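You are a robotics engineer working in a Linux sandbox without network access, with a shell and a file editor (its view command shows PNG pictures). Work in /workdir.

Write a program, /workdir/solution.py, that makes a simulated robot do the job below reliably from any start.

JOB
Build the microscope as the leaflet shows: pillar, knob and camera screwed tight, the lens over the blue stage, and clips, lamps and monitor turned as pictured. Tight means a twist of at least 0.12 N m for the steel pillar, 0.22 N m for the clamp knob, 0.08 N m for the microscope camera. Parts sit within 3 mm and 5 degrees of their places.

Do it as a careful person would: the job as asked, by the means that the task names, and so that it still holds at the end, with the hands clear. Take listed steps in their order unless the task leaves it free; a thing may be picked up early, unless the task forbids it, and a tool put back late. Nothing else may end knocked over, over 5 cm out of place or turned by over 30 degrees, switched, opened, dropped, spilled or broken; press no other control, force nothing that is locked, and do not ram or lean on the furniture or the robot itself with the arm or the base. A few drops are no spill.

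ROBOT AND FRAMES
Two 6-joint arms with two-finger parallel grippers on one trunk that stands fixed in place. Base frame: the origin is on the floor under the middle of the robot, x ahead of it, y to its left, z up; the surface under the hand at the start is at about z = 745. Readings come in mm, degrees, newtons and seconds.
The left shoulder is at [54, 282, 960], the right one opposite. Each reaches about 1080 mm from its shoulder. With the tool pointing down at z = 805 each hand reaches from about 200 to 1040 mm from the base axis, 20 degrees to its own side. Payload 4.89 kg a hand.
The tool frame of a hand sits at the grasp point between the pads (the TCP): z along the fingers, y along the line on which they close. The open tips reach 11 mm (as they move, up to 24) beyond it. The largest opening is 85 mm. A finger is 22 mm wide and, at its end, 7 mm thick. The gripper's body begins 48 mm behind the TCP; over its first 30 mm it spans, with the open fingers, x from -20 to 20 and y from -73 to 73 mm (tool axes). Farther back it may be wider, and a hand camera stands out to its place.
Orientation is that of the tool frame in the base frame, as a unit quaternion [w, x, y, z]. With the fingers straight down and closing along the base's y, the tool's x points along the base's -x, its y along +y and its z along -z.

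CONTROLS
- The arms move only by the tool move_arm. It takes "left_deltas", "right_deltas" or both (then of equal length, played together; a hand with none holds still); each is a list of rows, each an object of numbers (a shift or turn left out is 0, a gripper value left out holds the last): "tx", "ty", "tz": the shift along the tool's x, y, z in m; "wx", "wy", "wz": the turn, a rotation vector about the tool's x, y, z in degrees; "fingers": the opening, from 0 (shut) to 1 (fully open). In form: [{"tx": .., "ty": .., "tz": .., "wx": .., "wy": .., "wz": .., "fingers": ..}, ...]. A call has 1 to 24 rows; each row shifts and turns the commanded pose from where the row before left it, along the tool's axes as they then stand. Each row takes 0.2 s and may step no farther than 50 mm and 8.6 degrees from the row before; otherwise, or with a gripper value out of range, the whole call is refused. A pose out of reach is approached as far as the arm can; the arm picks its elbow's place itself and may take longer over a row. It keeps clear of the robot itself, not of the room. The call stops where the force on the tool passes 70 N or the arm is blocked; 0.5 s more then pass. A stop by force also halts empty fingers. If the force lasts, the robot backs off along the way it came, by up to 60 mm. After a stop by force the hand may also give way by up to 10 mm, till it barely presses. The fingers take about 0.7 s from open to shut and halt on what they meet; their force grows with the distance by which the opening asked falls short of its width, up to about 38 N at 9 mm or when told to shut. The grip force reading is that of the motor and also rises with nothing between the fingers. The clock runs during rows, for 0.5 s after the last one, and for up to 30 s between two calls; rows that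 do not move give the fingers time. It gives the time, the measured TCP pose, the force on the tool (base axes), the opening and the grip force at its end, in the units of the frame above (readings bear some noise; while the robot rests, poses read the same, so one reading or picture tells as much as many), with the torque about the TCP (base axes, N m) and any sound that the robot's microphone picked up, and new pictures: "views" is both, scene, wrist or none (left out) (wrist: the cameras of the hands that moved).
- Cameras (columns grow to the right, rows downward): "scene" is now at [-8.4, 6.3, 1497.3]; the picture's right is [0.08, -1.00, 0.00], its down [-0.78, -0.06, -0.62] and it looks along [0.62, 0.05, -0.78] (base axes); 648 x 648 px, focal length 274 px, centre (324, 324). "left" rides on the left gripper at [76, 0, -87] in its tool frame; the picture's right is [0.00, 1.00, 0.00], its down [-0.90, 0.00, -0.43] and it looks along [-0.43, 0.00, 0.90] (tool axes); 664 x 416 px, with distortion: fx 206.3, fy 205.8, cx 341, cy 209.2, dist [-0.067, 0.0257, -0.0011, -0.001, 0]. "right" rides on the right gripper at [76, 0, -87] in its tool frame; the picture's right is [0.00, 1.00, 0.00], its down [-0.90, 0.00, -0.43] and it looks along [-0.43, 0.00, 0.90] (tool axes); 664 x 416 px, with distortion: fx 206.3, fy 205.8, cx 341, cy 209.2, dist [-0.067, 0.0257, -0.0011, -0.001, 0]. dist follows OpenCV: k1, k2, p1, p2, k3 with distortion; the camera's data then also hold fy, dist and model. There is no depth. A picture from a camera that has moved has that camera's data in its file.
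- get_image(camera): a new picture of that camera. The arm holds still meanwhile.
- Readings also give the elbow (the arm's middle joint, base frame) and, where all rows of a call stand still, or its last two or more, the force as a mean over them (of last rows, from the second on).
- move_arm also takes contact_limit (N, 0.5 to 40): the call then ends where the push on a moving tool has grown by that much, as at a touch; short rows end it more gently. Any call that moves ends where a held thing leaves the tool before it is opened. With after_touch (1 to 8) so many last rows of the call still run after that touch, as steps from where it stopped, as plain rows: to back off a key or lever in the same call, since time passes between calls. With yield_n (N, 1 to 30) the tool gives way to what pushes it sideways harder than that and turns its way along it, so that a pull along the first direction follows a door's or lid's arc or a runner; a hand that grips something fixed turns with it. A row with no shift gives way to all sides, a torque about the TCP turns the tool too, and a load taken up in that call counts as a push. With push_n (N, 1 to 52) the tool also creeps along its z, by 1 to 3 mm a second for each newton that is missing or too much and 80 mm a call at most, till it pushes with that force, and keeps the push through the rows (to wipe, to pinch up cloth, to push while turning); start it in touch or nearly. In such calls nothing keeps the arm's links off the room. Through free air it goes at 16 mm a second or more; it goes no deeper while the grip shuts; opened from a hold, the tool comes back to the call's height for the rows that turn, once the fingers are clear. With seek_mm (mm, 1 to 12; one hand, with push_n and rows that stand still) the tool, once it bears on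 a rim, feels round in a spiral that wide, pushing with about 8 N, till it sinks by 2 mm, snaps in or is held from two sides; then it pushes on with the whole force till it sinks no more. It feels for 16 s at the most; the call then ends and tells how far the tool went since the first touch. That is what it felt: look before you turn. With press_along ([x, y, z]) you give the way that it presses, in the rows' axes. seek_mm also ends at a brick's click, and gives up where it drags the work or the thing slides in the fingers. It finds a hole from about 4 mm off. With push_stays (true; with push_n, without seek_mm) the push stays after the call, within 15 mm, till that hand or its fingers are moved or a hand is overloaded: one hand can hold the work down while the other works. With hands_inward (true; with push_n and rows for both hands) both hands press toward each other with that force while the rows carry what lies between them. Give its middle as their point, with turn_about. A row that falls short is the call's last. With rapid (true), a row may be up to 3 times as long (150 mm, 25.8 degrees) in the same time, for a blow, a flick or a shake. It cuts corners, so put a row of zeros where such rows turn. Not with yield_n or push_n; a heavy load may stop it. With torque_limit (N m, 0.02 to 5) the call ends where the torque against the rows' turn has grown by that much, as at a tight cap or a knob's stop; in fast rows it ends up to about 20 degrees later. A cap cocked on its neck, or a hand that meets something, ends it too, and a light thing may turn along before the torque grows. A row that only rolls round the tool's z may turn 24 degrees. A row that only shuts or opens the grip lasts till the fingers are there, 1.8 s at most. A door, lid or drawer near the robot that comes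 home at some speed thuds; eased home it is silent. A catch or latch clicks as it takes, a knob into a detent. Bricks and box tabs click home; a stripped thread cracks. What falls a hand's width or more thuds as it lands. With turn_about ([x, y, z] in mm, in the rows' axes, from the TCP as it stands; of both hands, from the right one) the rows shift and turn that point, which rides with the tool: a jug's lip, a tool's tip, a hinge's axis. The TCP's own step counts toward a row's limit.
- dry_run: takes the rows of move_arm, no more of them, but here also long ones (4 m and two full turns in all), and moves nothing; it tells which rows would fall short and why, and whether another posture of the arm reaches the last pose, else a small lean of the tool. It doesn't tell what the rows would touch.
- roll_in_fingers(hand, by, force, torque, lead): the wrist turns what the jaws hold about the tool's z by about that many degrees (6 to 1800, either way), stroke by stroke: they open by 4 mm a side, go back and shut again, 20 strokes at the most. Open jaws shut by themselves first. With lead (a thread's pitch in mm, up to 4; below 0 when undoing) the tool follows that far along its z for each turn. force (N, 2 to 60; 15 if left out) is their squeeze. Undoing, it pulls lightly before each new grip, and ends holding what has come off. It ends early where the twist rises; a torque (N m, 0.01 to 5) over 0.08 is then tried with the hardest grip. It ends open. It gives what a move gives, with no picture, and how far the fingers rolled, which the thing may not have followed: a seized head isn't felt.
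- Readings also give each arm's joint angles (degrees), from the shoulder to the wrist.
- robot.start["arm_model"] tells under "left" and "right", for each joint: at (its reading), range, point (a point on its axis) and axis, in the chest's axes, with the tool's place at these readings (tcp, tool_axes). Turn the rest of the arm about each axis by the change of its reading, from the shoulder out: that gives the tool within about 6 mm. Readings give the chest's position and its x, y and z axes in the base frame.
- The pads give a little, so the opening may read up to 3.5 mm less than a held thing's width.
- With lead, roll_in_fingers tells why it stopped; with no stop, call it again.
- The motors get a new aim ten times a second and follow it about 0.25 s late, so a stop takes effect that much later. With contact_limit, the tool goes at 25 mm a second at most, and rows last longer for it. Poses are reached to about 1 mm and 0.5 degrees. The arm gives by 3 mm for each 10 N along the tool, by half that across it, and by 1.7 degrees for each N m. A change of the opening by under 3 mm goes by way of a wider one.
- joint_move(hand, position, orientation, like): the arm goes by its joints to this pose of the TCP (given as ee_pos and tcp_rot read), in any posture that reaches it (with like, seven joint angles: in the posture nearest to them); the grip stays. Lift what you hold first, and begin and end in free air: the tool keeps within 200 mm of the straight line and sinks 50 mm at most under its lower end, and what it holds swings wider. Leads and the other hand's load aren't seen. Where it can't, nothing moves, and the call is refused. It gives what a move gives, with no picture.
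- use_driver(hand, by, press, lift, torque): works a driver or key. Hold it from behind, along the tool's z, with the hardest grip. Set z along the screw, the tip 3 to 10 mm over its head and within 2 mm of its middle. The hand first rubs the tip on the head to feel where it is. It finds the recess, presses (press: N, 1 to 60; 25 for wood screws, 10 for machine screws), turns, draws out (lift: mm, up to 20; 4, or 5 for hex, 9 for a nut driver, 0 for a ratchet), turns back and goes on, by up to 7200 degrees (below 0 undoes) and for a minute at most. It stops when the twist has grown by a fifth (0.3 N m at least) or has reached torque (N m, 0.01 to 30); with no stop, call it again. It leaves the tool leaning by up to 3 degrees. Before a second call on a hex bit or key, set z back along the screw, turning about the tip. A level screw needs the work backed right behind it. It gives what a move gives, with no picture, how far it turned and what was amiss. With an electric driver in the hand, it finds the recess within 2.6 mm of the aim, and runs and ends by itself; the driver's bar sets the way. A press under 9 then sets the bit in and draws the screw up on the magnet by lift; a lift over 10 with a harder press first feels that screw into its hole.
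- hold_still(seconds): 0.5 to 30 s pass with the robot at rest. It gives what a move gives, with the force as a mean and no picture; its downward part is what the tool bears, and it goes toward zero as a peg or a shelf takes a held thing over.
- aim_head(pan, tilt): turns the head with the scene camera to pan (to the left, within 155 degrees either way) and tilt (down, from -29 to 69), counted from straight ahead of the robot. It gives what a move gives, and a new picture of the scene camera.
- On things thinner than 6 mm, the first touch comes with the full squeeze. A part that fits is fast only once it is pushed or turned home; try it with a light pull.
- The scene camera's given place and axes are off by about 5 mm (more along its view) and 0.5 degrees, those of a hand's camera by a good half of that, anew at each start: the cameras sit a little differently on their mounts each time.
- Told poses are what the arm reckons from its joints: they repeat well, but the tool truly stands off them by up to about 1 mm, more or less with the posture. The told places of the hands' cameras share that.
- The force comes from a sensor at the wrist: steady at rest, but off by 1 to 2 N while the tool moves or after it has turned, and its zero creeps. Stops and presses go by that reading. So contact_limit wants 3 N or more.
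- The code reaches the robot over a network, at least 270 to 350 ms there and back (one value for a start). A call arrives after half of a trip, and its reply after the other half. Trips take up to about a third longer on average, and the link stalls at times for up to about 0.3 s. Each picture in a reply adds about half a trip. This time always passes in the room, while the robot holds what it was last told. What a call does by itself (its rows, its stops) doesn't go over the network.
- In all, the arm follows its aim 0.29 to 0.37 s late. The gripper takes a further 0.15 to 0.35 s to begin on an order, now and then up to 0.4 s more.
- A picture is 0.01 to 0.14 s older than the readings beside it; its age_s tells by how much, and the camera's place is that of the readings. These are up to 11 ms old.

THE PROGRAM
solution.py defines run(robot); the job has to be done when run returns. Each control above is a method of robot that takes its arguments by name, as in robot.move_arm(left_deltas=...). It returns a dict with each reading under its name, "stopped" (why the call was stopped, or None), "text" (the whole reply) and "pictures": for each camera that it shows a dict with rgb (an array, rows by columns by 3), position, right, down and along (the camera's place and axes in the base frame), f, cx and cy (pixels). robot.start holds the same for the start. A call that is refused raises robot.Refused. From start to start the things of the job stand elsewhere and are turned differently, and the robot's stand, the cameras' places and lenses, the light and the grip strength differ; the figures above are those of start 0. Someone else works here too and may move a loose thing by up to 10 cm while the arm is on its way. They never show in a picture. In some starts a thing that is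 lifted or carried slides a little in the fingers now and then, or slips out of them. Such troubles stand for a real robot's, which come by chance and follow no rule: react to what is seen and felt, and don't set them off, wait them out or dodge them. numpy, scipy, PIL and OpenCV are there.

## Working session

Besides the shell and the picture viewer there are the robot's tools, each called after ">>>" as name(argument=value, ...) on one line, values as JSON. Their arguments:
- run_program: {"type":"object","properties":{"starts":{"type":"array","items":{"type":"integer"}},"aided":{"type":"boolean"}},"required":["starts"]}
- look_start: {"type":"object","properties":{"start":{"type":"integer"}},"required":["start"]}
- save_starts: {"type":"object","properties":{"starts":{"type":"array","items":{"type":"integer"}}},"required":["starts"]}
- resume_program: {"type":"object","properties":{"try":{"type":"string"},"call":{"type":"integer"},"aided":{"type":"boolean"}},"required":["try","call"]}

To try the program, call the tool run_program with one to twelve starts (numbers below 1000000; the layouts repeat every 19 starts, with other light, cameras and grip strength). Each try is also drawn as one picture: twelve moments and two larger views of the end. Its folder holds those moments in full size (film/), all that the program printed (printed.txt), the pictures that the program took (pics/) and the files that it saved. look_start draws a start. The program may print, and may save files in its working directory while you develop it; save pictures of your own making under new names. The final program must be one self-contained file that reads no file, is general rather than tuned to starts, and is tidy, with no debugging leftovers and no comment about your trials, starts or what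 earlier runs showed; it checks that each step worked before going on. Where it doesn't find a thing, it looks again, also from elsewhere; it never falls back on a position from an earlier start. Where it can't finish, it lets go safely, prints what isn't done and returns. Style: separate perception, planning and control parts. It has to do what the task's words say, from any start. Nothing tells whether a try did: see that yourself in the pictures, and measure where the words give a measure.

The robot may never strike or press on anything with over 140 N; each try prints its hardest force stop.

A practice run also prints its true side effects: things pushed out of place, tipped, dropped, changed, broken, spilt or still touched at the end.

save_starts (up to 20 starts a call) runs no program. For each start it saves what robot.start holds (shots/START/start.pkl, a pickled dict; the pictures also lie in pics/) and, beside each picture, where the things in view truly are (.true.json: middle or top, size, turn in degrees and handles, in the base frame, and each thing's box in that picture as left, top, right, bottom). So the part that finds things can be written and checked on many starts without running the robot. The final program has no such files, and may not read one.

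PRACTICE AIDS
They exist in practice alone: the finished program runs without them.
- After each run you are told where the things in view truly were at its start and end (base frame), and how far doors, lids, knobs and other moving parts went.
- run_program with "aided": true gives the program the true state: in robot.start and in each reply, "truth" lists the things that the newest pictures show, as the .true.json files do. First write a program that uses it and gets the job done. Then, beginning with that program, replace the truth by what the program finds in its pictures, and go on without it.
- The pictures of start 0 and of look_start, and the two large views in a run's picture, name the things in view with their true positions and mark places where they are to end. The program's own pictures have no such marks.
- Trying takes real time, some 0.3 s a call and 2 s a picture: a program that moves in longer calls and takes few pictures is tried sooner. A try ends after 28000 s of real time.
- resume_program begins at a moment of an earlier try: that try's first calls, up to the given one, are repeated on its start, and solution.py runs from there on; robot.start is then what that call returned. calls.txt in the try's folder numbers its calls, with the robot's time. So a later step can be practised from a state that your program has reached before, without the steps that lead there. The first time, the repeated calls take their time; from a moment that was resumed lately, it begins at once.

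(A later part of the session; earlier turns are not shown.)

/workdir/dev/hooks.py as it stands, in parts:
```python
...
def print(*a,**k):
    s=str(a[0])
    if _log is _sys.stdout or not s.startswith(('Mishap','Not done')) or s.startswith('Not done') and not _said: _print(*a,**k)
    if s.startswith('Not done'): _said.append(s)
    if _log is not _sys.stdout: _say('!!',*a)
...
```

>>> run_program(starts=[156,157,158,159,160,161,162,163,164,165])

```text
start 156: the program ran to its end; ended at 2967 s after 1000 calls; force stops 0; side effects: none; picture: runs/038_start156/film.png
truly, at the start (base frame, mm): microscope base middle [412.0, 32.0, 764.0], turned -61.0 degrees; stage plate middle [346.0, 370.0, 766.0], turned -87.0 degrees; stage clip middle [698.0, 339.0, 754.0], turned 157.0 degrees; spot lamp middle [394.0, 205.0, 759.0], turned -76.0 degrees; stage clip middle [431.0, 414.0, 764.0], turned -83.0 degrees; spot lamp middle [499.0, 233.0, 763.0], turned -174.0 degrees; spacer sleeve middle [627.0, 26.0, 790.0], turned -116.0 degrees; focus arm middle [505.0, -458.0, 765.0], turned -22.0 degrees; brass washer middle [350.0, 265.0, 764.0], turned -87.0 degrees; zoom lens middle [581.0, -263.0, 801.0], turned -56.0 degrees; small monitor middle [549.0, 334.0, 814.0], turned -87.0 degrees; steel pillar middle [560.0, -140.0, 828.0], turned -90.0 degrees; clamp knob middle [296.0, -213.0, 754.0], turned 41.0 degrees; microscope camera middle [624.0, -134.0, 769.0], turned -134.0 degrees; parts board middle [463.0, -225.0, 756.0], turned -90.0 degrees; microscope leaflet middle [777.0, 33.0, 878.0], turned -90.0 degrees
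truly, at the end (base frame, mm): microscope base middle [412.0, 32.0, 764.0], turned -61.0 degrees; stage plate middle [391.0, 19.0, 767.0], turned -129.0 degrees; stage clip middle [373.0, 52.0, 773.0], turned -62.0 degrees; spot lamp middle [455.0, -7.0, 803.0], turned 160.0 degrees; stage clip middle [409.0, -13.0, 773.0], turned 119.0 degrees; spot lamp middle [402.0, 88.0, 803.0], turned -100.0 degrees; spacer sleeve middle [478.0, 68.0, 817.0], turned -109.0 degrees; focus arm middle [448.0, 17.0, 882.0], turned -61.0 degrees; brass washer middle [479.0, 68.0, 903.0], turned -117.0 degrees; zoom lens middle [391.0, 20.0, 870.0], turned -48.0 degrees; small monitor middle [516.0, 0.0, 935.0], turned -61.0 degrees; clamp knob middle [478.0, 69.0, 914.0], turned 30.0 degrees; microscope camera middle [391.0, 20.0, 935.0], turned -136.0 degrees; parts board middle [462.0, -225.0, 756.0], turned -90.0 degrees; peg board middle [440.0, 319.0, 759.0], turned -87.0 degrees
The steel pillar is tight at 0.20 N m.
The clamp knob is tight at 0.37 N m.
The microscope camera is tight at 0.26 N m.

start 157: the program ran to its end; ended at 2853 s after 976 calls; force stops 0; side effects: none; picture: runs/038_start157/film.png
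truly, at the start (base frame, mm): microscope base middle [516.0, -29.0, 764.0], turned -97.0 degrees; stage plate middle [450.0, 270.0, 766.0], turned -94.0 degrees; stage clip middle [661.0, 308.0, 764.0], turned 173.0 degrees; spot lamp middle [734.0, 153.0, 753.0], turned -159.0 degrees; stage clip middle [432.0, 110.0, 764.0], turned 3.0 degrees; spot lamp middle [697.0, 241.0, 760.0], turned 88.0 degrees; spacer sleeve middle [662.0, 45.0, 790.0], turned 180.0 degrees; focus arm middle [470.0, -441.0, 775.0], turned -117.0 degrees; brass washer middle [444.0, 165.0, 764.0], turned -94.0 degrees; zoom lens middle [692.0, -145.0, 791.0], turned -118.0 degrees; small monitor middle [649.0, 212.0, 814.0], turned -94.0 degrees; steel pillar middle [660.0, -240.0, 828.0], turned -90.0 degrees; clamp knob middle [404.0, -221.0, 754.0], turned -5.0 degrees; microscope camera middle [743.0, -297.0, 768.0], turned 101.0 degrees; peg board middle [539.0, 209.0, 759.0], turned -94.0 degrees; parts board middle [563.0, -325.0, 756.0], turned -90.0 degrees
truly, at the end (base frame, mm): microscope base middle [516.0, -29.0, 764.0], turned -97.0 degrees; stage plate middle [492.0, -26.0, 767.0], turned -126.0 degrees; stage clip middle [488.0, -63.0, 773.0], turned 83.0 degrees; spot lamp middle [528.0, -85.0, 803.0], turned 122.0 degrees; stage clip middle [497.0, 11.0, 773.0], turned -97.0 degrees; spot lamp middle [541.0, 22.0, 803.0], turned -137.0 degrees; spacer sleeve middle [592.0, -39.0, 817.0], turned 170.0 degrees; focus arm middle [536.0, -62.0, 882.0], turned -97.0 degrees; brass washer middle [592.0, -39.0, 903.0], turned -105.0 degrees; zoom lens middle [493.0, -26.0, 870.0], turned -119.0 degrees; small monitor middle [582.0, -116.0, 935.0], turned -97.0 degrees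; steel pillar middle [592.0, -39.0, 845.0], turned -68.0 degrees; clamp knob middle [592.0, -39.0, 914.0], turned -25.0 degrees; microscope camera middle [493.0, -26.0, 935.0], turned 99.0 degrees; parts board middle [562.0, -325.0, 756.0], turned -90.0 degrees; peg board middle [539.0, 209.0, 759.0], turned -94.0 degrees
Mishap: the spot lamp slid in the fingers.
Mishap: the steel pillar slipped out of the fingers.
The steel pillar is tight at 0.20 N m.
The clamp knob is tight at 0.37 N m.
The microscope camera is tight at 0.16 N m.

start 158: the program ran to its end; ended at 3215 s after 1227 calls; force stops 0; side effects: none; picture: runs/038_start158/film.png
truly, at the start (base frame, mm): microscope base middle [371.0, -36.0, 764.0], turned 98.0 degrees; stage plate middle [331.0, 360.0, 766.0], turned -98.0 degrees; stage clip middle [355.0, 243.0, 764.0], turned 86.0 degrees; spot lamp middle [577.0, 275.0, 759.0], turned 80.0 degrees; stage clip middle [470.0, 102.0, 754.0], turned -178.0 degrees; spot lamp middle [566.0, 318.0, 759.0], turned 35.0 degrees; spacer sleeve middle [291.0, -314.0, 800.0], turned 16.0 degrees; focus arm middle [321.0, -416.0, 775.0], turned -167.0 degrees; brass washer middle [317.0, 256.0, 764.0], turned -98.0 degrees; zoom lens middle [522.0, -291.0, 801.0], turned -18.0 degrees; small monitor middle [526.0, 288.0, 814.0], turned -98.0 degrees; steel pillar middle [485.0, -222.0, 828.0], turned -80.0 degrees; clamp knob middle [557.0, 20.0, 754.0], turned -23.0 degrees; microscope camera middle [439.0, -357.0, 778.0], turned -172.0 degrees; microscope leaflet middle [710.0, -72.0, 878.0], turned -94.0 degrees; parts board middle [405.0, -323.0, 756.0], turned -80.0 degrees
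truly, at the end (base frame, mm): microscope base middle [371.0, -36.0, 764.0], turned 98.0 degrees; stage plate middle [394.0, -32.0, 767.0], turned -144.0 degrees; stage clip middle [389.0, 4.0, 773.0], turned -82.0 degrees; spot lamp middle [345.0, 15.0, 803.0], turned -45.0 degrees; stage clip middle [400.0, -70.0, 773.0], turned 99.0 degrees; spot lamp middle [360.0, -92.0, 803.0], turned 58.0 degrees; spacer sleeve middle [296.0, -46.0, 817.0], turned 56.0 degrees; focus arm middle [343.0, -9.0, 882.0], turned 98.0 degrees; brass washer middle [295.0, -46.0, 903.0], turned 170.0 degrees; zoom lens middle [394.0, -33.0, 870.0], turned -14.0 degrees; small monitor middle [285.0, 31.0, 935.0], turned 98.0 degrees; clamp knob middle [296.0, -46.0, 914.0], turned -49.0 degrees; microscope camera middle [394.0, -32.0, 935.0], turned -159.0 degrees; parts board middle [405.0, -323.0, 756.0], turned -80.0 degrees; peg board middle [416.0, 293.0, 759.0], turned -98.0 degrees
The steel pillar is tight at 0.20 N m.
Mishap: the focus arm slipped out of the fingers.
Mishap: the brass washer slipped out of the fingers.
Mishap: the fingers did not close on the brass washer as they should.
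Mishap: the fingers did not close on the brass washer as they should.
Mishap: the fingers did not close on the brass washer as they should.
Mishap: the fingers did not close on the brass washer as they should.
The clamp knob is tight at 0.37 N m.
The microscope camera is tight at 0.15 N m.

start 159: the program ran to its end; ended at 2761 s after 929 calls; force stops 0; side effects: none; picture: runs/038_start159/film.png
truly, at the start (base frame, mm): microscope base middle [522.0, 29.0, 764.0], turned -101.0 degrees; stage plate middle [399.0, 402.0, 766.0], turned -87.0 degrees; stage clip middle [474.0, 264.0, 764.0], turned 1.0 degrees; spot lamp middle [542.0, 394.0, 763.0], turned -77.0 degrees; stage clip middle [499.0, 168.0, 754.0], turned -141.0 degrees; spot lamp middle [288.0, 294.0, 753.0], turned 178.0 degrees; spacer sleeve middle [675.0, -291.0, 760.0], turned 90.0 degrees; focus arm middle [457.0, -251.0, 775.0], turned -167.0 degrees; brass washer middle [405.0, 297.0, 764.0], turned -87.0 degrees; zoom lens middle [665.0, -387.0, 791.0], turned -176.0 degrees; small monitor middle [603.0, 368.0, 814.0], turned -87.0 degrees; steel pillar middle [581.0, -133.0, 828.0], turned -90.0 degrees; clamp knob middle [283.0, -145.0, 754.0], turned 31.0 degrees; microscope camera middle [318.0, 85.0, 768.0], turned 38.0 degrees; parts board middle [484.0, -217.0, 756.0], turned -90.0 degrees; microscope leaflet middle [762.0, 29.0, 878.0], turned -90.0 degrees
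truly, at the end (base frame, mm): microscope base middle [522.0, 28.0, 764.0], turned -101.0 degrees; stage plate middle [499.0, 32.0, 767.0], turned -139.0 degrees; stage clip middle [492.0, -4.0, 773.0], turned 79.0 degrees; spot lamp middle [552.0, 77.0, 803.0], turned -137.0 degrees; stage clip middle [506.0, 70.0, 773.0], turned -101.0 degrees; spot lamp middle [530.0, -29.0, 803.0], turned 118.0 degrees; spacer sleeve middle [597.0, 15.0, 817.0], turned 41.0 degrees; focus arm middle [540.0, -6.0, 881.0], turned -101.0 degrees; brass washer middle [598.0, 13.0, 903.0], turned -116.0 degrees; zoom lens middle [500.0, 33.0, 870.0], turned -168.0 degrees; small monitor middle [582.0, -63.0, 935.0], turned -101.0 degrees; clamp knob middle [597.0, 14.0, 914.0], turned -4.0 degrees; microscope camera middle [499.0, 33.0, 934.0], turned -9.0 degrees; peg board middle [494.0, 352.0, 759.0], turned -87.0 degrees; parts board middle [484.0, -217.0, 756.0], turned -90.0 degrees
Mishap: the spot lamp slid in the fingers.
The steel pillar is tight at 0.20 N m.
Mishap: the spacer sleeve slipped out of the fingers.
The clamp knob is tight at 0.37 N m.
The microscope camera is tight at 0.14 N m.

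start 160: the program ran to its end; ended at 2806 s after 941 calls; force stops 0; side effects: none; picture: runs/038_start160/film.png
truly, at the start (base frame, mm): microscope base middle [585.0, -19.0, 764.0], turned -96.0 degrees; stage plate middle [557.0, 271.0, 766.0], turned -91.0 degrees; stage clip middle [542.0, 89.0, 765.0], turned 179.0 degrees; spot lamp middle [483.0, 329.0, 758.0], turned -153.0 degrees; stage clip middle [883.0, 182.0, 754.0], turned 123.0 degrees; spot lamp middle [656.0, 318.0, 759.0], turned -4.0 degrees; spacer sleeve middle [754.0, -82.0, 790.0], turned -177.0 degrees; focus arm middle [809.0, -432.0, 779.0], turned -145.0 degrees; brass washer middle [555.0, 166.0, 764.0], turned -91.0 degrees; zoom lens middle [488.0, -212.0, 791.0], turned -155.0 degrees; small monitor middle [758.0, 222.0, 814.0], turned -91.0 degrees; steel pillar middle [799.0, -242.0, 828.0], turned -92.0 degrees; clamp knob middle [631.0, -193.0, 760.0], turned -153.0 degrees; microscope camera middle [609.0, -263.0, 778.0], turned 11.0 degrees; parts board middle [699.0, -324.0, 756.0], turned -92.0 degrees; peg board middle [648.0, 214.0, 759.0], turned -91.0 degrees
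truly, at the end (base frame, mm): microscope base middle [585.0, -19.0, 764.0], turned -96.0 degrees; stage plate middle [561.0, -16.0, 767.0], turned -122.0 degrees; stage clip middle [557.0, -53.0, 773.0], turned 85.0 degrees; spot lamp middle [598.0, -74.0, 803.0], turned 121.0 degrees; stage clip middle [565.0, 21.0, 773.0], turned -96.0 degrees; spot lamp middle [609.0, 33.0, 803.0], turned -134.0 degrees; spacer sleeve middle [660.0, -27.0, 817.0], turned -176.0 degrees; focus arm middle [605.0, -51.0, 882.0], turned -97.0 degrees; brass washer middle [661.0, -27.0, 903.0], turned -109.0 degrees; zoom lens middle [562.0, -15.0, 870.0], turned -173.0 degrees; small monitor middle [651.0, -105.0, 935.0], turned -97.0 degrees; clamp knob middle [660.0, -27.0, 914.0], turned 175.0 degrees; microscope camera middle [562.0, -15.0, 935.0], turned 10.0 degrees; peg board middle [648.0, 214.0, 759.0], turned -91.0 degrees; parts board middle [699.0, -324.0, 756.0], turned -92.0 degrees
Mishap: the stage clip slid in the fingers.
Mishap: the stage clip was not where it had been seen.
Mishap: the stage clip slid in the fingers.
The steel pillar is tight at 0.20 N m.
The clamp knob is tight at 0.37 N m.
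The microscope camera is tight at 0.15 N m.

start 161: the program ran to its end; ended at 2630 s after 923 calls; force stops 0; side effects: none; picture: runs/038_start161/film.png
truly, at the start (base frame, mm): microscope base middle [557.0, 6.0, 764.0], turned -93.0 degrees; stage plate middle [515.0, 302.0, 766.0], turned -94.0 degrees; stage clip middle [646.0, 444.0, 754.0], turned -40.0 degrees; spot lamp middle [602.0, 253.0, 763.0], turned -164.0 degrees; stage clip middle [417.0, 247.0, 754.0], turned -148.0 degrees; spot lamp middle [466.0, 422.0, 753.0], turned 179.0 degrees; spacer sleeve middle [720.0, -269.0, 790.0], turned 18.0 degrees; focus arm middle [438.0, -294.0, 775.0], turned -155.0 degrees; brass washer middle [507.0, 198.0, 764.0], turned -94.0 degrees; zoom lens middle [570.0, -433.0, 791.0], turned -52.0 degrees; small monitor middle [713.0, 242.0, 814.0], turned -94.0 degrees; steel pillar middle [631.0, -163.0, 828.0], turned -89.0 degrees; clamp knob middle [551.0, -183.0, 764.0], turned -12.0 degrees; microscope camera middle [795.0, -260.0, 768.0], turned 120.0 degrees; peg board middle [603.0, 240.0, 759.0], turned -94.0 degrees; microscope leaflet middle [859.0, 37.0, 878.0], turned -89.0 degrees
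truly, at the end (base frame, mm): microscope base middle [557.0, 6.0, 764.0], turned -93.0 degrees; stage plate middle [533.0, 7.0, 767.0], turned -124.0 degrees; stage clip middle [535.0, 45.0, 773.0], turned -93.0 degrees; spot lamp middle [572.0, -49.0, 803.0], turned 125.0 degrees; stage clip middle [531.0, -30.0, 773.0], turned 87.0 degrees; spot lamp middle [578.0, 59.0, 803.0], turned -131.0 degrees; spacer sleeve middle [633.0, 2.0, 817.0], turned 39.0 degrees; focus arm middle [579.0, -25.0, 882.0], turned -93.0 degrees; brass washer middle [633.0, 2.0, 903.0], turned -107.0 degrees; zoom lens middle [533.0, 8.0, 870.0], turned -23.0 degrees; small monitor middle [629.0, -75.0, 935.0], turned -93.0 degrees; clamp knob middle [633.0, 2.0, 914.0], turned -48.0 degrees; microscope camera middle [533.0, 8.0, 935.0], turned 117.0 degrees; parts board middle [536.0, -251.0, 756.0], turned -89.0 degrees; peg board middle [603.0, 240.0, 759.0], turned -94.0 degrees
Mishap: the spot lamp slipped out of the fingers.
The steel pillar is tight at 0.20 N m.
The clamp knob is tight at 0.37 N m.
The microscope camera is tight at 0.16 N m.

start 162: the program ran to its end; ended at 2771 s after 947 calls; force stops 0; side effects: none; picture: runs/038_start162/film.png
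truly, at the start (base frame, mm): microscope base middle [461.0, -31.0, 764.0], turned -90.0 degrees; stage plate middle [421.0, 330.0, 766.0], turned -99.0 degrees; stage clip middle [318.0, 256.0, 754.0], turned 122.0 degrees; spot lamp middle [467.0, 188.0, 763.0], turned 19.0 degrees; stage clip middle [556.0, 121.0, 756.0], turned -94.0 degrees; spot lamp middle [621.0, 333.0, 764.0], turned 171.0 degrees; spacer sleeve middle [387.0, -154.0, 790.0], turned -149.0 degrees; focus arm middle [462.0, -444.0, 775.0], turned 149.0 degrees; brass washer middle [405.0, 226.0, 764.0], turned -99.0 degrees; zoom lens middle [759.0, -346.0, 791.0], turned -33.0 degrees; small monitor middle [614.0, 253.0, 814.0], turned -99.0 degrees; steel pillar middle [560.0, -240.0, 828.0], turned -90.0 degrees; clamp knob middle [680.0, -324.0, 754.0], turned 104.0 degrees; microscope camera middle [277.0, -257.0, 768.0], turned -113.0 degrees; microscope leaflet middle [769.0, -50.0, 878.0], turned -90.0 degrees; parts board middle [463.0, -325.0, 756.0], turned -90.0 degrees
truly, at the end (base frame, mm): microscope base middle [461.0, -31.0, 764.0], turned -90.0 degrees; stage plate middle [438.0, -31.0, 767.0], turned -140.0 degrees; stage clip middle [437.0, 6.0, 773.0], turned -91.0 degrees; spot lamp middle [480.0, 22.0, 803.0], turned -126.0 degrees; stage clip middle [438.0, -69.0, 773.0], turned 89.0 degrees; spot lamp middle [480.0, -86.0, 803.0], turned 131.0 degrees; spacer sleeve middle [537.0, -31.0, 817.0], turned -140.0 degrees; focus arm middle [486.0, -62.0, 881.0], turned -90.0 degrees; brass washer middle [537.0, -31.0, 903.0], turned -117.0 degrees; zoom lens middle [438.0, -31.0, 870.0], turned -30.0 degrees; small monitor middle [538.0, -110.0, 935.0], turned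 -90.0 degrees; steel pillar middle [537.0, -31.0, 845.0], turned -71.0 degrees; clamp knob middle [537.0, -31.0, 914.0], turned 107.0 degrees; microscope camera middle [438.0, -31.0, 934.0], turned -117.0 degrees; peg board middle [504.0, 261.0, 759.0], turned -99.0 degrees; parts board middle [463.0, -325.0, 756.0], turned -90.0 degrees
The steel pillar is tight at 0.20 N m.
The clamp knob is tight at 0.37 N m.
The microscope camera is tight at 0.18 N m.

start 163: the program ran to its end; ended at 2742 s after 950 calls; force stops 0; side effects: none; picture: runs/038_start163/film.png
truly, at the start (base frame, mm): microscope base middle [540.0, -24.0, 764.0], turned -106.0 degrees; stage plate middle [440.0, 345.0, 766.0], turned -95.0 degrees; stage clip middle [585.0, 118.0, 754.0], turned -19.0 degrees; spot lamp middle [334.0, 366.0, 753.0], turned -2.0 degrees; stage clip middle [392.0, 133.0, 754.0], turned 122.0 degrees; spot lamp middle [534.0, 332.0, 763.0], turned -123.0 degrees; spacer sleeve middle [761.0, -301.0, 759.0], turned -91.0 degrees; focus arm middle [515.0, -333.0, 775.0], turned -91.0 degrees; brass washer middle [430.0, 241.0, 764.0], turned -95.0 degrees; zoom lens middle [764.0, -412.0, 766.0], turned -111.0 degrees; small monitor middle [637.0, 281.0, 814.0], turned -95.0 degrees; steel pillar middle [660.0, -206.0, 828.0], turned -91.0 degrees; clamp knob middle [354.0, -276.0, 754.0], turned 58.0 degrees; microscope camera middle [630.0, -280.0, 778.0], turned -161.0 degrees; parts board middle [560.0, -289.0, 756.0], turned -91.0 degrees; peg board middle [527.0, 282.0, 759.0], turned -95.0 degrees
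truly, at the end (base frame, mm): microscope base middle [540.0, -25.0, 764.0], turned -106.0 degrees; stage plate middle [517.0, -19.0, 767.0], turned -141.0 degrees; stage clip middle [506.0, -55.0, 773.0], turned 74.0 degrees; spot lamp middle [543.0, -82.0, 803.0], turned 112.0 degrees; stage clip middle [528.0, 17.0, 773.0], turned -106.0 degrees; spot lamp middle [573.0, 22.0, 803.0], turned -146.0 degrees; spacer sleeve middle [613.0, -47.0, 817.0], turned -79.0 degrees; focus arm middle [555.0, -61.0, 882.0], turned -106.0 degrees; brass washer middle [613.0, -47.0, 903.0], turned -116.0 degrees; zoom lens middle [518.0, -19.0, 870.0], turned -80.0 degrees; small monitor middle [592.0, -121.0, 935.0], turned -106.0 degrees; clamp knob middle [613.0, -46.0, 914.0], turned 47.0 degrees; microscope camera middle [517.0, -19.0, 935.0], turned -166.0 degrees; peg board middle [527.0, 282.0, 759.0], turned -95.0 degrees; parts board middle [560.0, -289.0, 756.0], turned -91.0 degrees
The steel pillar is tight at 0.20 N m.
The clamp knob is tight at 0.37 N m.
The microscope camera is tight at 0.17 N m.

start 164: the program ran to its end; ended at 2471 s after 844 calls; force stops 0; side effects: none; picture: runs/038_start164/film.png
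truly, at the start (base frame, mm): microscope base middle [503.0, 40.0, 764.0], turned -1.0 degrees; stage plate middle [347.0, 365.0, 766.0], turned -94.0 degrees; stage clip middle [326.0, 109.0, 754.0], turned -72.0 degrees; spot lamp middle [346.0, 466.0, 753.0], turned 32.0 degrees; stage clip middle [502.0, 505.0, 754.0], turned 123.0 degrees; spot lamp middle [431.0, 445.0, 760.0], turned 171.0 degrees; spacer sleeve middle [296.0, -97.0, 790.0], turned -21.0 degrees; focus arm middle [408.0, -270.0, 775.0], turned -19.0 degrees; brass washer middle [340.0, 261.0, 764.0], turned -94.0 degrees; zoom lens middle [599.0, -260.0, 801.0], turned 144.0 degrees; small monitor middle [545.0, 308.0, 814.0], turned -94.0 degrees; steel pillar middle [569.0, -137.0, 828.0], turned -92.0 degrees; clamp knob middle [420.0, -419.0, 754.0], turned -141.0 degrees; microscope camera middle [479.0, -108.0, 778.0], turned -86.0 degrees; parts board middle [469.0, -219.0, 756.0], turned -92.0 degrees; microscope leaflet middle [756.0, 28.0, 878.0], turned -90.0 degrees
truly, at the end (base frame, mm): microscope base middle [503.0, 40.0, 764.0], turned -1.0 degrees; stage plate middle [503.0, 15.0, 767.0], turned -135.0 degrees; stage clip middle [465.0, 17.0, 773.0], turned -1.0 degrees; spot lamp middle [450.0, 60.0, 803.0], turned -39.0 degrees; stage clip middle [541.0, 15.0, 773.0], turned 179.0 degrees; spot lamp middle [558.0, 57.0, 803.0], turned -143.0 degrees; spacer sleeve middle [505.0, 115.0, 817.0], turned -18.0 degrees; focus arm middle [534.0, 63.0, 882.0], turned -2.0 degrees; brass washer middle [506.0, 116.0, 903.0], turned -110.0 degrees; zoom lens middle [503.0, 16.0, 870.0], turned 143.0 degrees; small monitor middle [583.0, 114.0, 935.0], turned -2.0 degrees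; clamp knob middle [505.0, 116.0, 914.0], turned -102.0 degrees; microscope camera middle [503.0, 16.0, 935.0], turned -106.0 degrees; parts board middle [469.0, -219.0, 756.0], turned -92.0 degrees; peg board middle [435.0, 305.0, 759.0], turned -94.0 degrees
Mishap: the stage clip was not where it had been seen.
The steel pillar is tight at 0.20 N m.
The clamp knob is tight at 0.37 N m.
The microscope camera is tight at 0.12 N m.

start 165: the program ran to its end; ended at 2734 s after 952 calls; force stops 0; side effects: none; picture: runs/038_start165/film.png
truly, at the start (base frame, mm): microscope base middle [531.0, 15.0, 764.0], turned 112.0 degrees; stage plate middle [480.0, 339.0, 766.0], turned -97.0 degrees; stage clip middle [554.0, 391.0, 764.0], turned 54.0 degrees; spot lamp middle [701.0, 68.0, 753.0], turned -9.0 degrees; stage clip middle [625.0, 197.0, 764.0], turned -57.0 degrees; spot lamp middle [733.0, 299.0, 755.0], turned 114.0 degrees; spacer sleeve middle [697.0, -42.0, 790.0], turned -45.0 degrees; focus arm middle [532.0, -377.0, 775.0], turned -16.0 degrees; brass washer middle [468.0, 234.0, 764.0], turned -97.0 degrees; zoom lens middle [406.0, -216.0, 791.0], turned 55.0 degrees; small monitor middle [676.0, 270.0, 814.0], turned -97.0 degrees; steel pillar middle [697.0, -205.0, 828.0], turned -87.0 degrees; clamp knob middle [693.0, -307.0, 764.0], turned 15.0 degrees; microscope camera middle [790.0, -379.0, 767.0], turned 89.0 degrees; parts board middle [604.0, -295.0, 756.0], turned -87.0 degrees; peg board middle [566.0, 273.0, 759.0], turned -97.0 degrees
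truly, at the end (base frame, mm): microscope base middle [531.0, 15.0, 764.0], turned 112.0 degrees; stage plate middle [554.0, 23.0, 767.0], turned -132.0 degrees; stage clip middle [540.0, 58.0, 773.0], turned -68.0 degrees; spot lamp middle [533.0, -42.0, 803.0], turned 74.0 degrees; stage clip middle [568.0, -11.0, 773.0], turned 111.0 degrees; spot lamp middle [494.0, 59.0, 803.0], turned -29.0 degrees; spacer sleeve middle [461.0, -13.0, 817.0], turned -31.0 degrees; focus arm middle [497.0, 34.0, 882.0], turned 112.0 degrees; brass washer middle [460.0, -13.0, 903.0], turned -120.0 degrees; zoom lens middle [552.0, 24.0, 870.0], turned 47.0 degrees; small monitor middle [432.0, 60.0, 935.0], turned 112.0 degrees; clamp knob middle [460.0, -13.0, 914.0], turned 17.0 degrees; microscope camera middle [553.0, 24.0, 935.0], turned -22.0 degrees; peg board middle [566.0, 272.0, 759.0], turned -97.0 degrees; parts board middle [604.0, -295.0, 756.0], turned -87.0 degrees
Mishap: the fingers did not close on the stage plate as they should.
Mishap: the spot lamp slid in the fingers.
The steel pillar is tight at 0.20 N m.
The clamp knob is tight at 0.37 N m.
Mishap: the microscope camera was not where it had been seen.
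The microscope camera is tight at 0.14 N m.
```

```bash
cd /workdir; cmp solution.py runs/038_start156/solution.py && echo same; python3 - <<'EOF'
from PIL import Image
import glob
fs=sorted(glob.glob('runs/038_start*/film.png'))
W=Image.new('RGB',(5*400,2*400))
for i,f in enumerate(fs):
    d=f.rsplit('/',1)[0]
    last=sorted(glob.glob(d+'/film/*'))
    if i==0: print(last)
    sc=[p for p in last if Image.open(p).size==(648,648)]
    im=Image.open(sc[-1] if sc else last[-1]).convert('RGB')
    w,h=im.size
    W.paste(im.crop((int(w*.33),int(h*.3),int(w*.67),int(h*.64))).resize((400,400),Image.LANCZOS),(400*(i%5),400*(i//5)))
W.save('/tmp/ends038.png')
EOF
for d in runs/038_start*; do echo $d $(grep -ciE "thud|crack" $d/replies.txt) $(grep -c "Not done" $d/printed.txt); done; grep -hiE "thud|crack" runs/038_start*/replies.txt | sort | uniq -c | head; grep -nEi "truth|start [0-9]|trial|debug" solution.py | head
```

```text
same
['runs/038_start156/film/00_0s.png', 'runs/038_start156/film/01_48s.png', 'runs/038_start156/film/02_137s.png', 'runs/038_start156/film/03_255s.png', 'runs/038_start156/film/04_397s.png', 'runs/038_start156/film/05_619s.png', 'runs/038_start156/film/06_960s.png', 'runs/038_start156/film/07_1215s.png', 'runs/038_start156/film/08_1501s.png', 'runs/038_start156/film/09_1879s.png', 'runs/038_start156/film/10_2436s.png', 'runs/038_start156/film/11_2967s.png']
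runs/038_start156 0
runs/038_start157 0
runs/038_start158 0
runs/038_start159 0
runs/038_start160 0
runs/038_start161 0
runs/038_start162 0
runs/038_start163 0
runs/038_start164 0
runs/038_start165 0grep: runs/038_start156/replies.txt: No such file or directory
grep: runs/038_start157/replies.txt: No such file or directory
grep: runs/038_start158/replies.txt: No such file or directory
grep: runs/038_start159/replies.txt: No such file or directory
grep: runs/038_start160/replies.txt: No such file or directory
grep: runs/038_start161/replies.txt: No such file or directory
grep: runs/038_start162/replies.txt: No such file or directory
grep: runs/038_start163/replies.txt: No such file or directory
grep: runs/038_start164/replies.txt: No such file or directory
grep: runs/038_start165/replies.txt: No such file or directory
grep: runs/038_start*/replies.txt: No such file or directory
```

View /tmp/ends038.png

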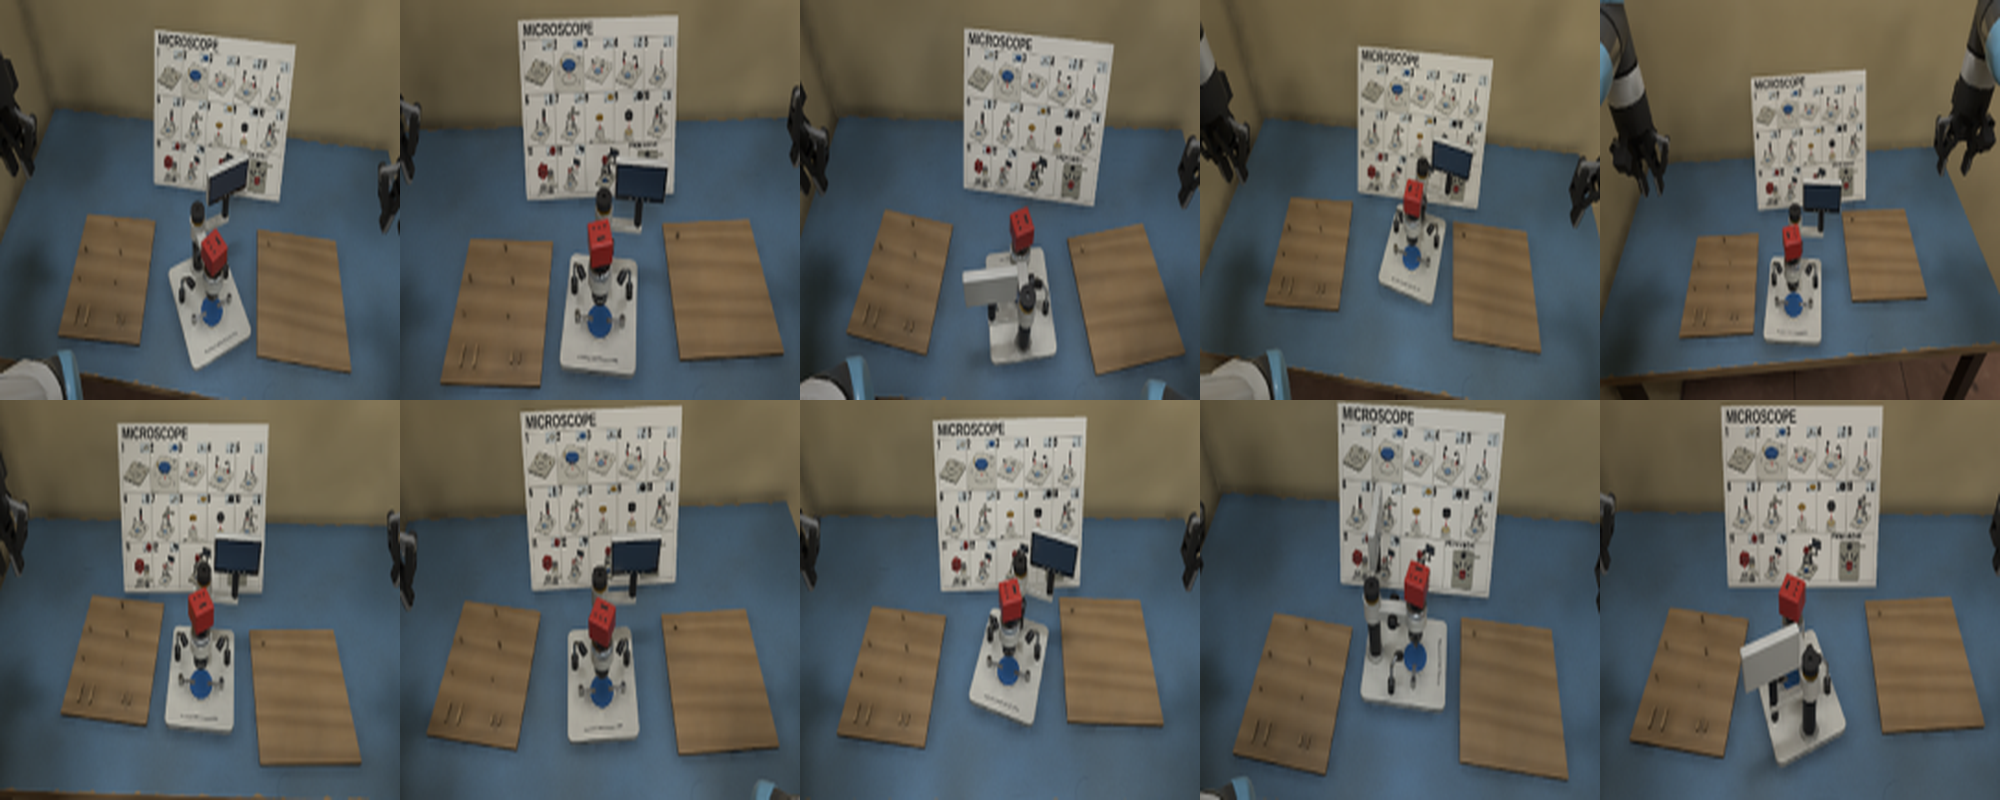

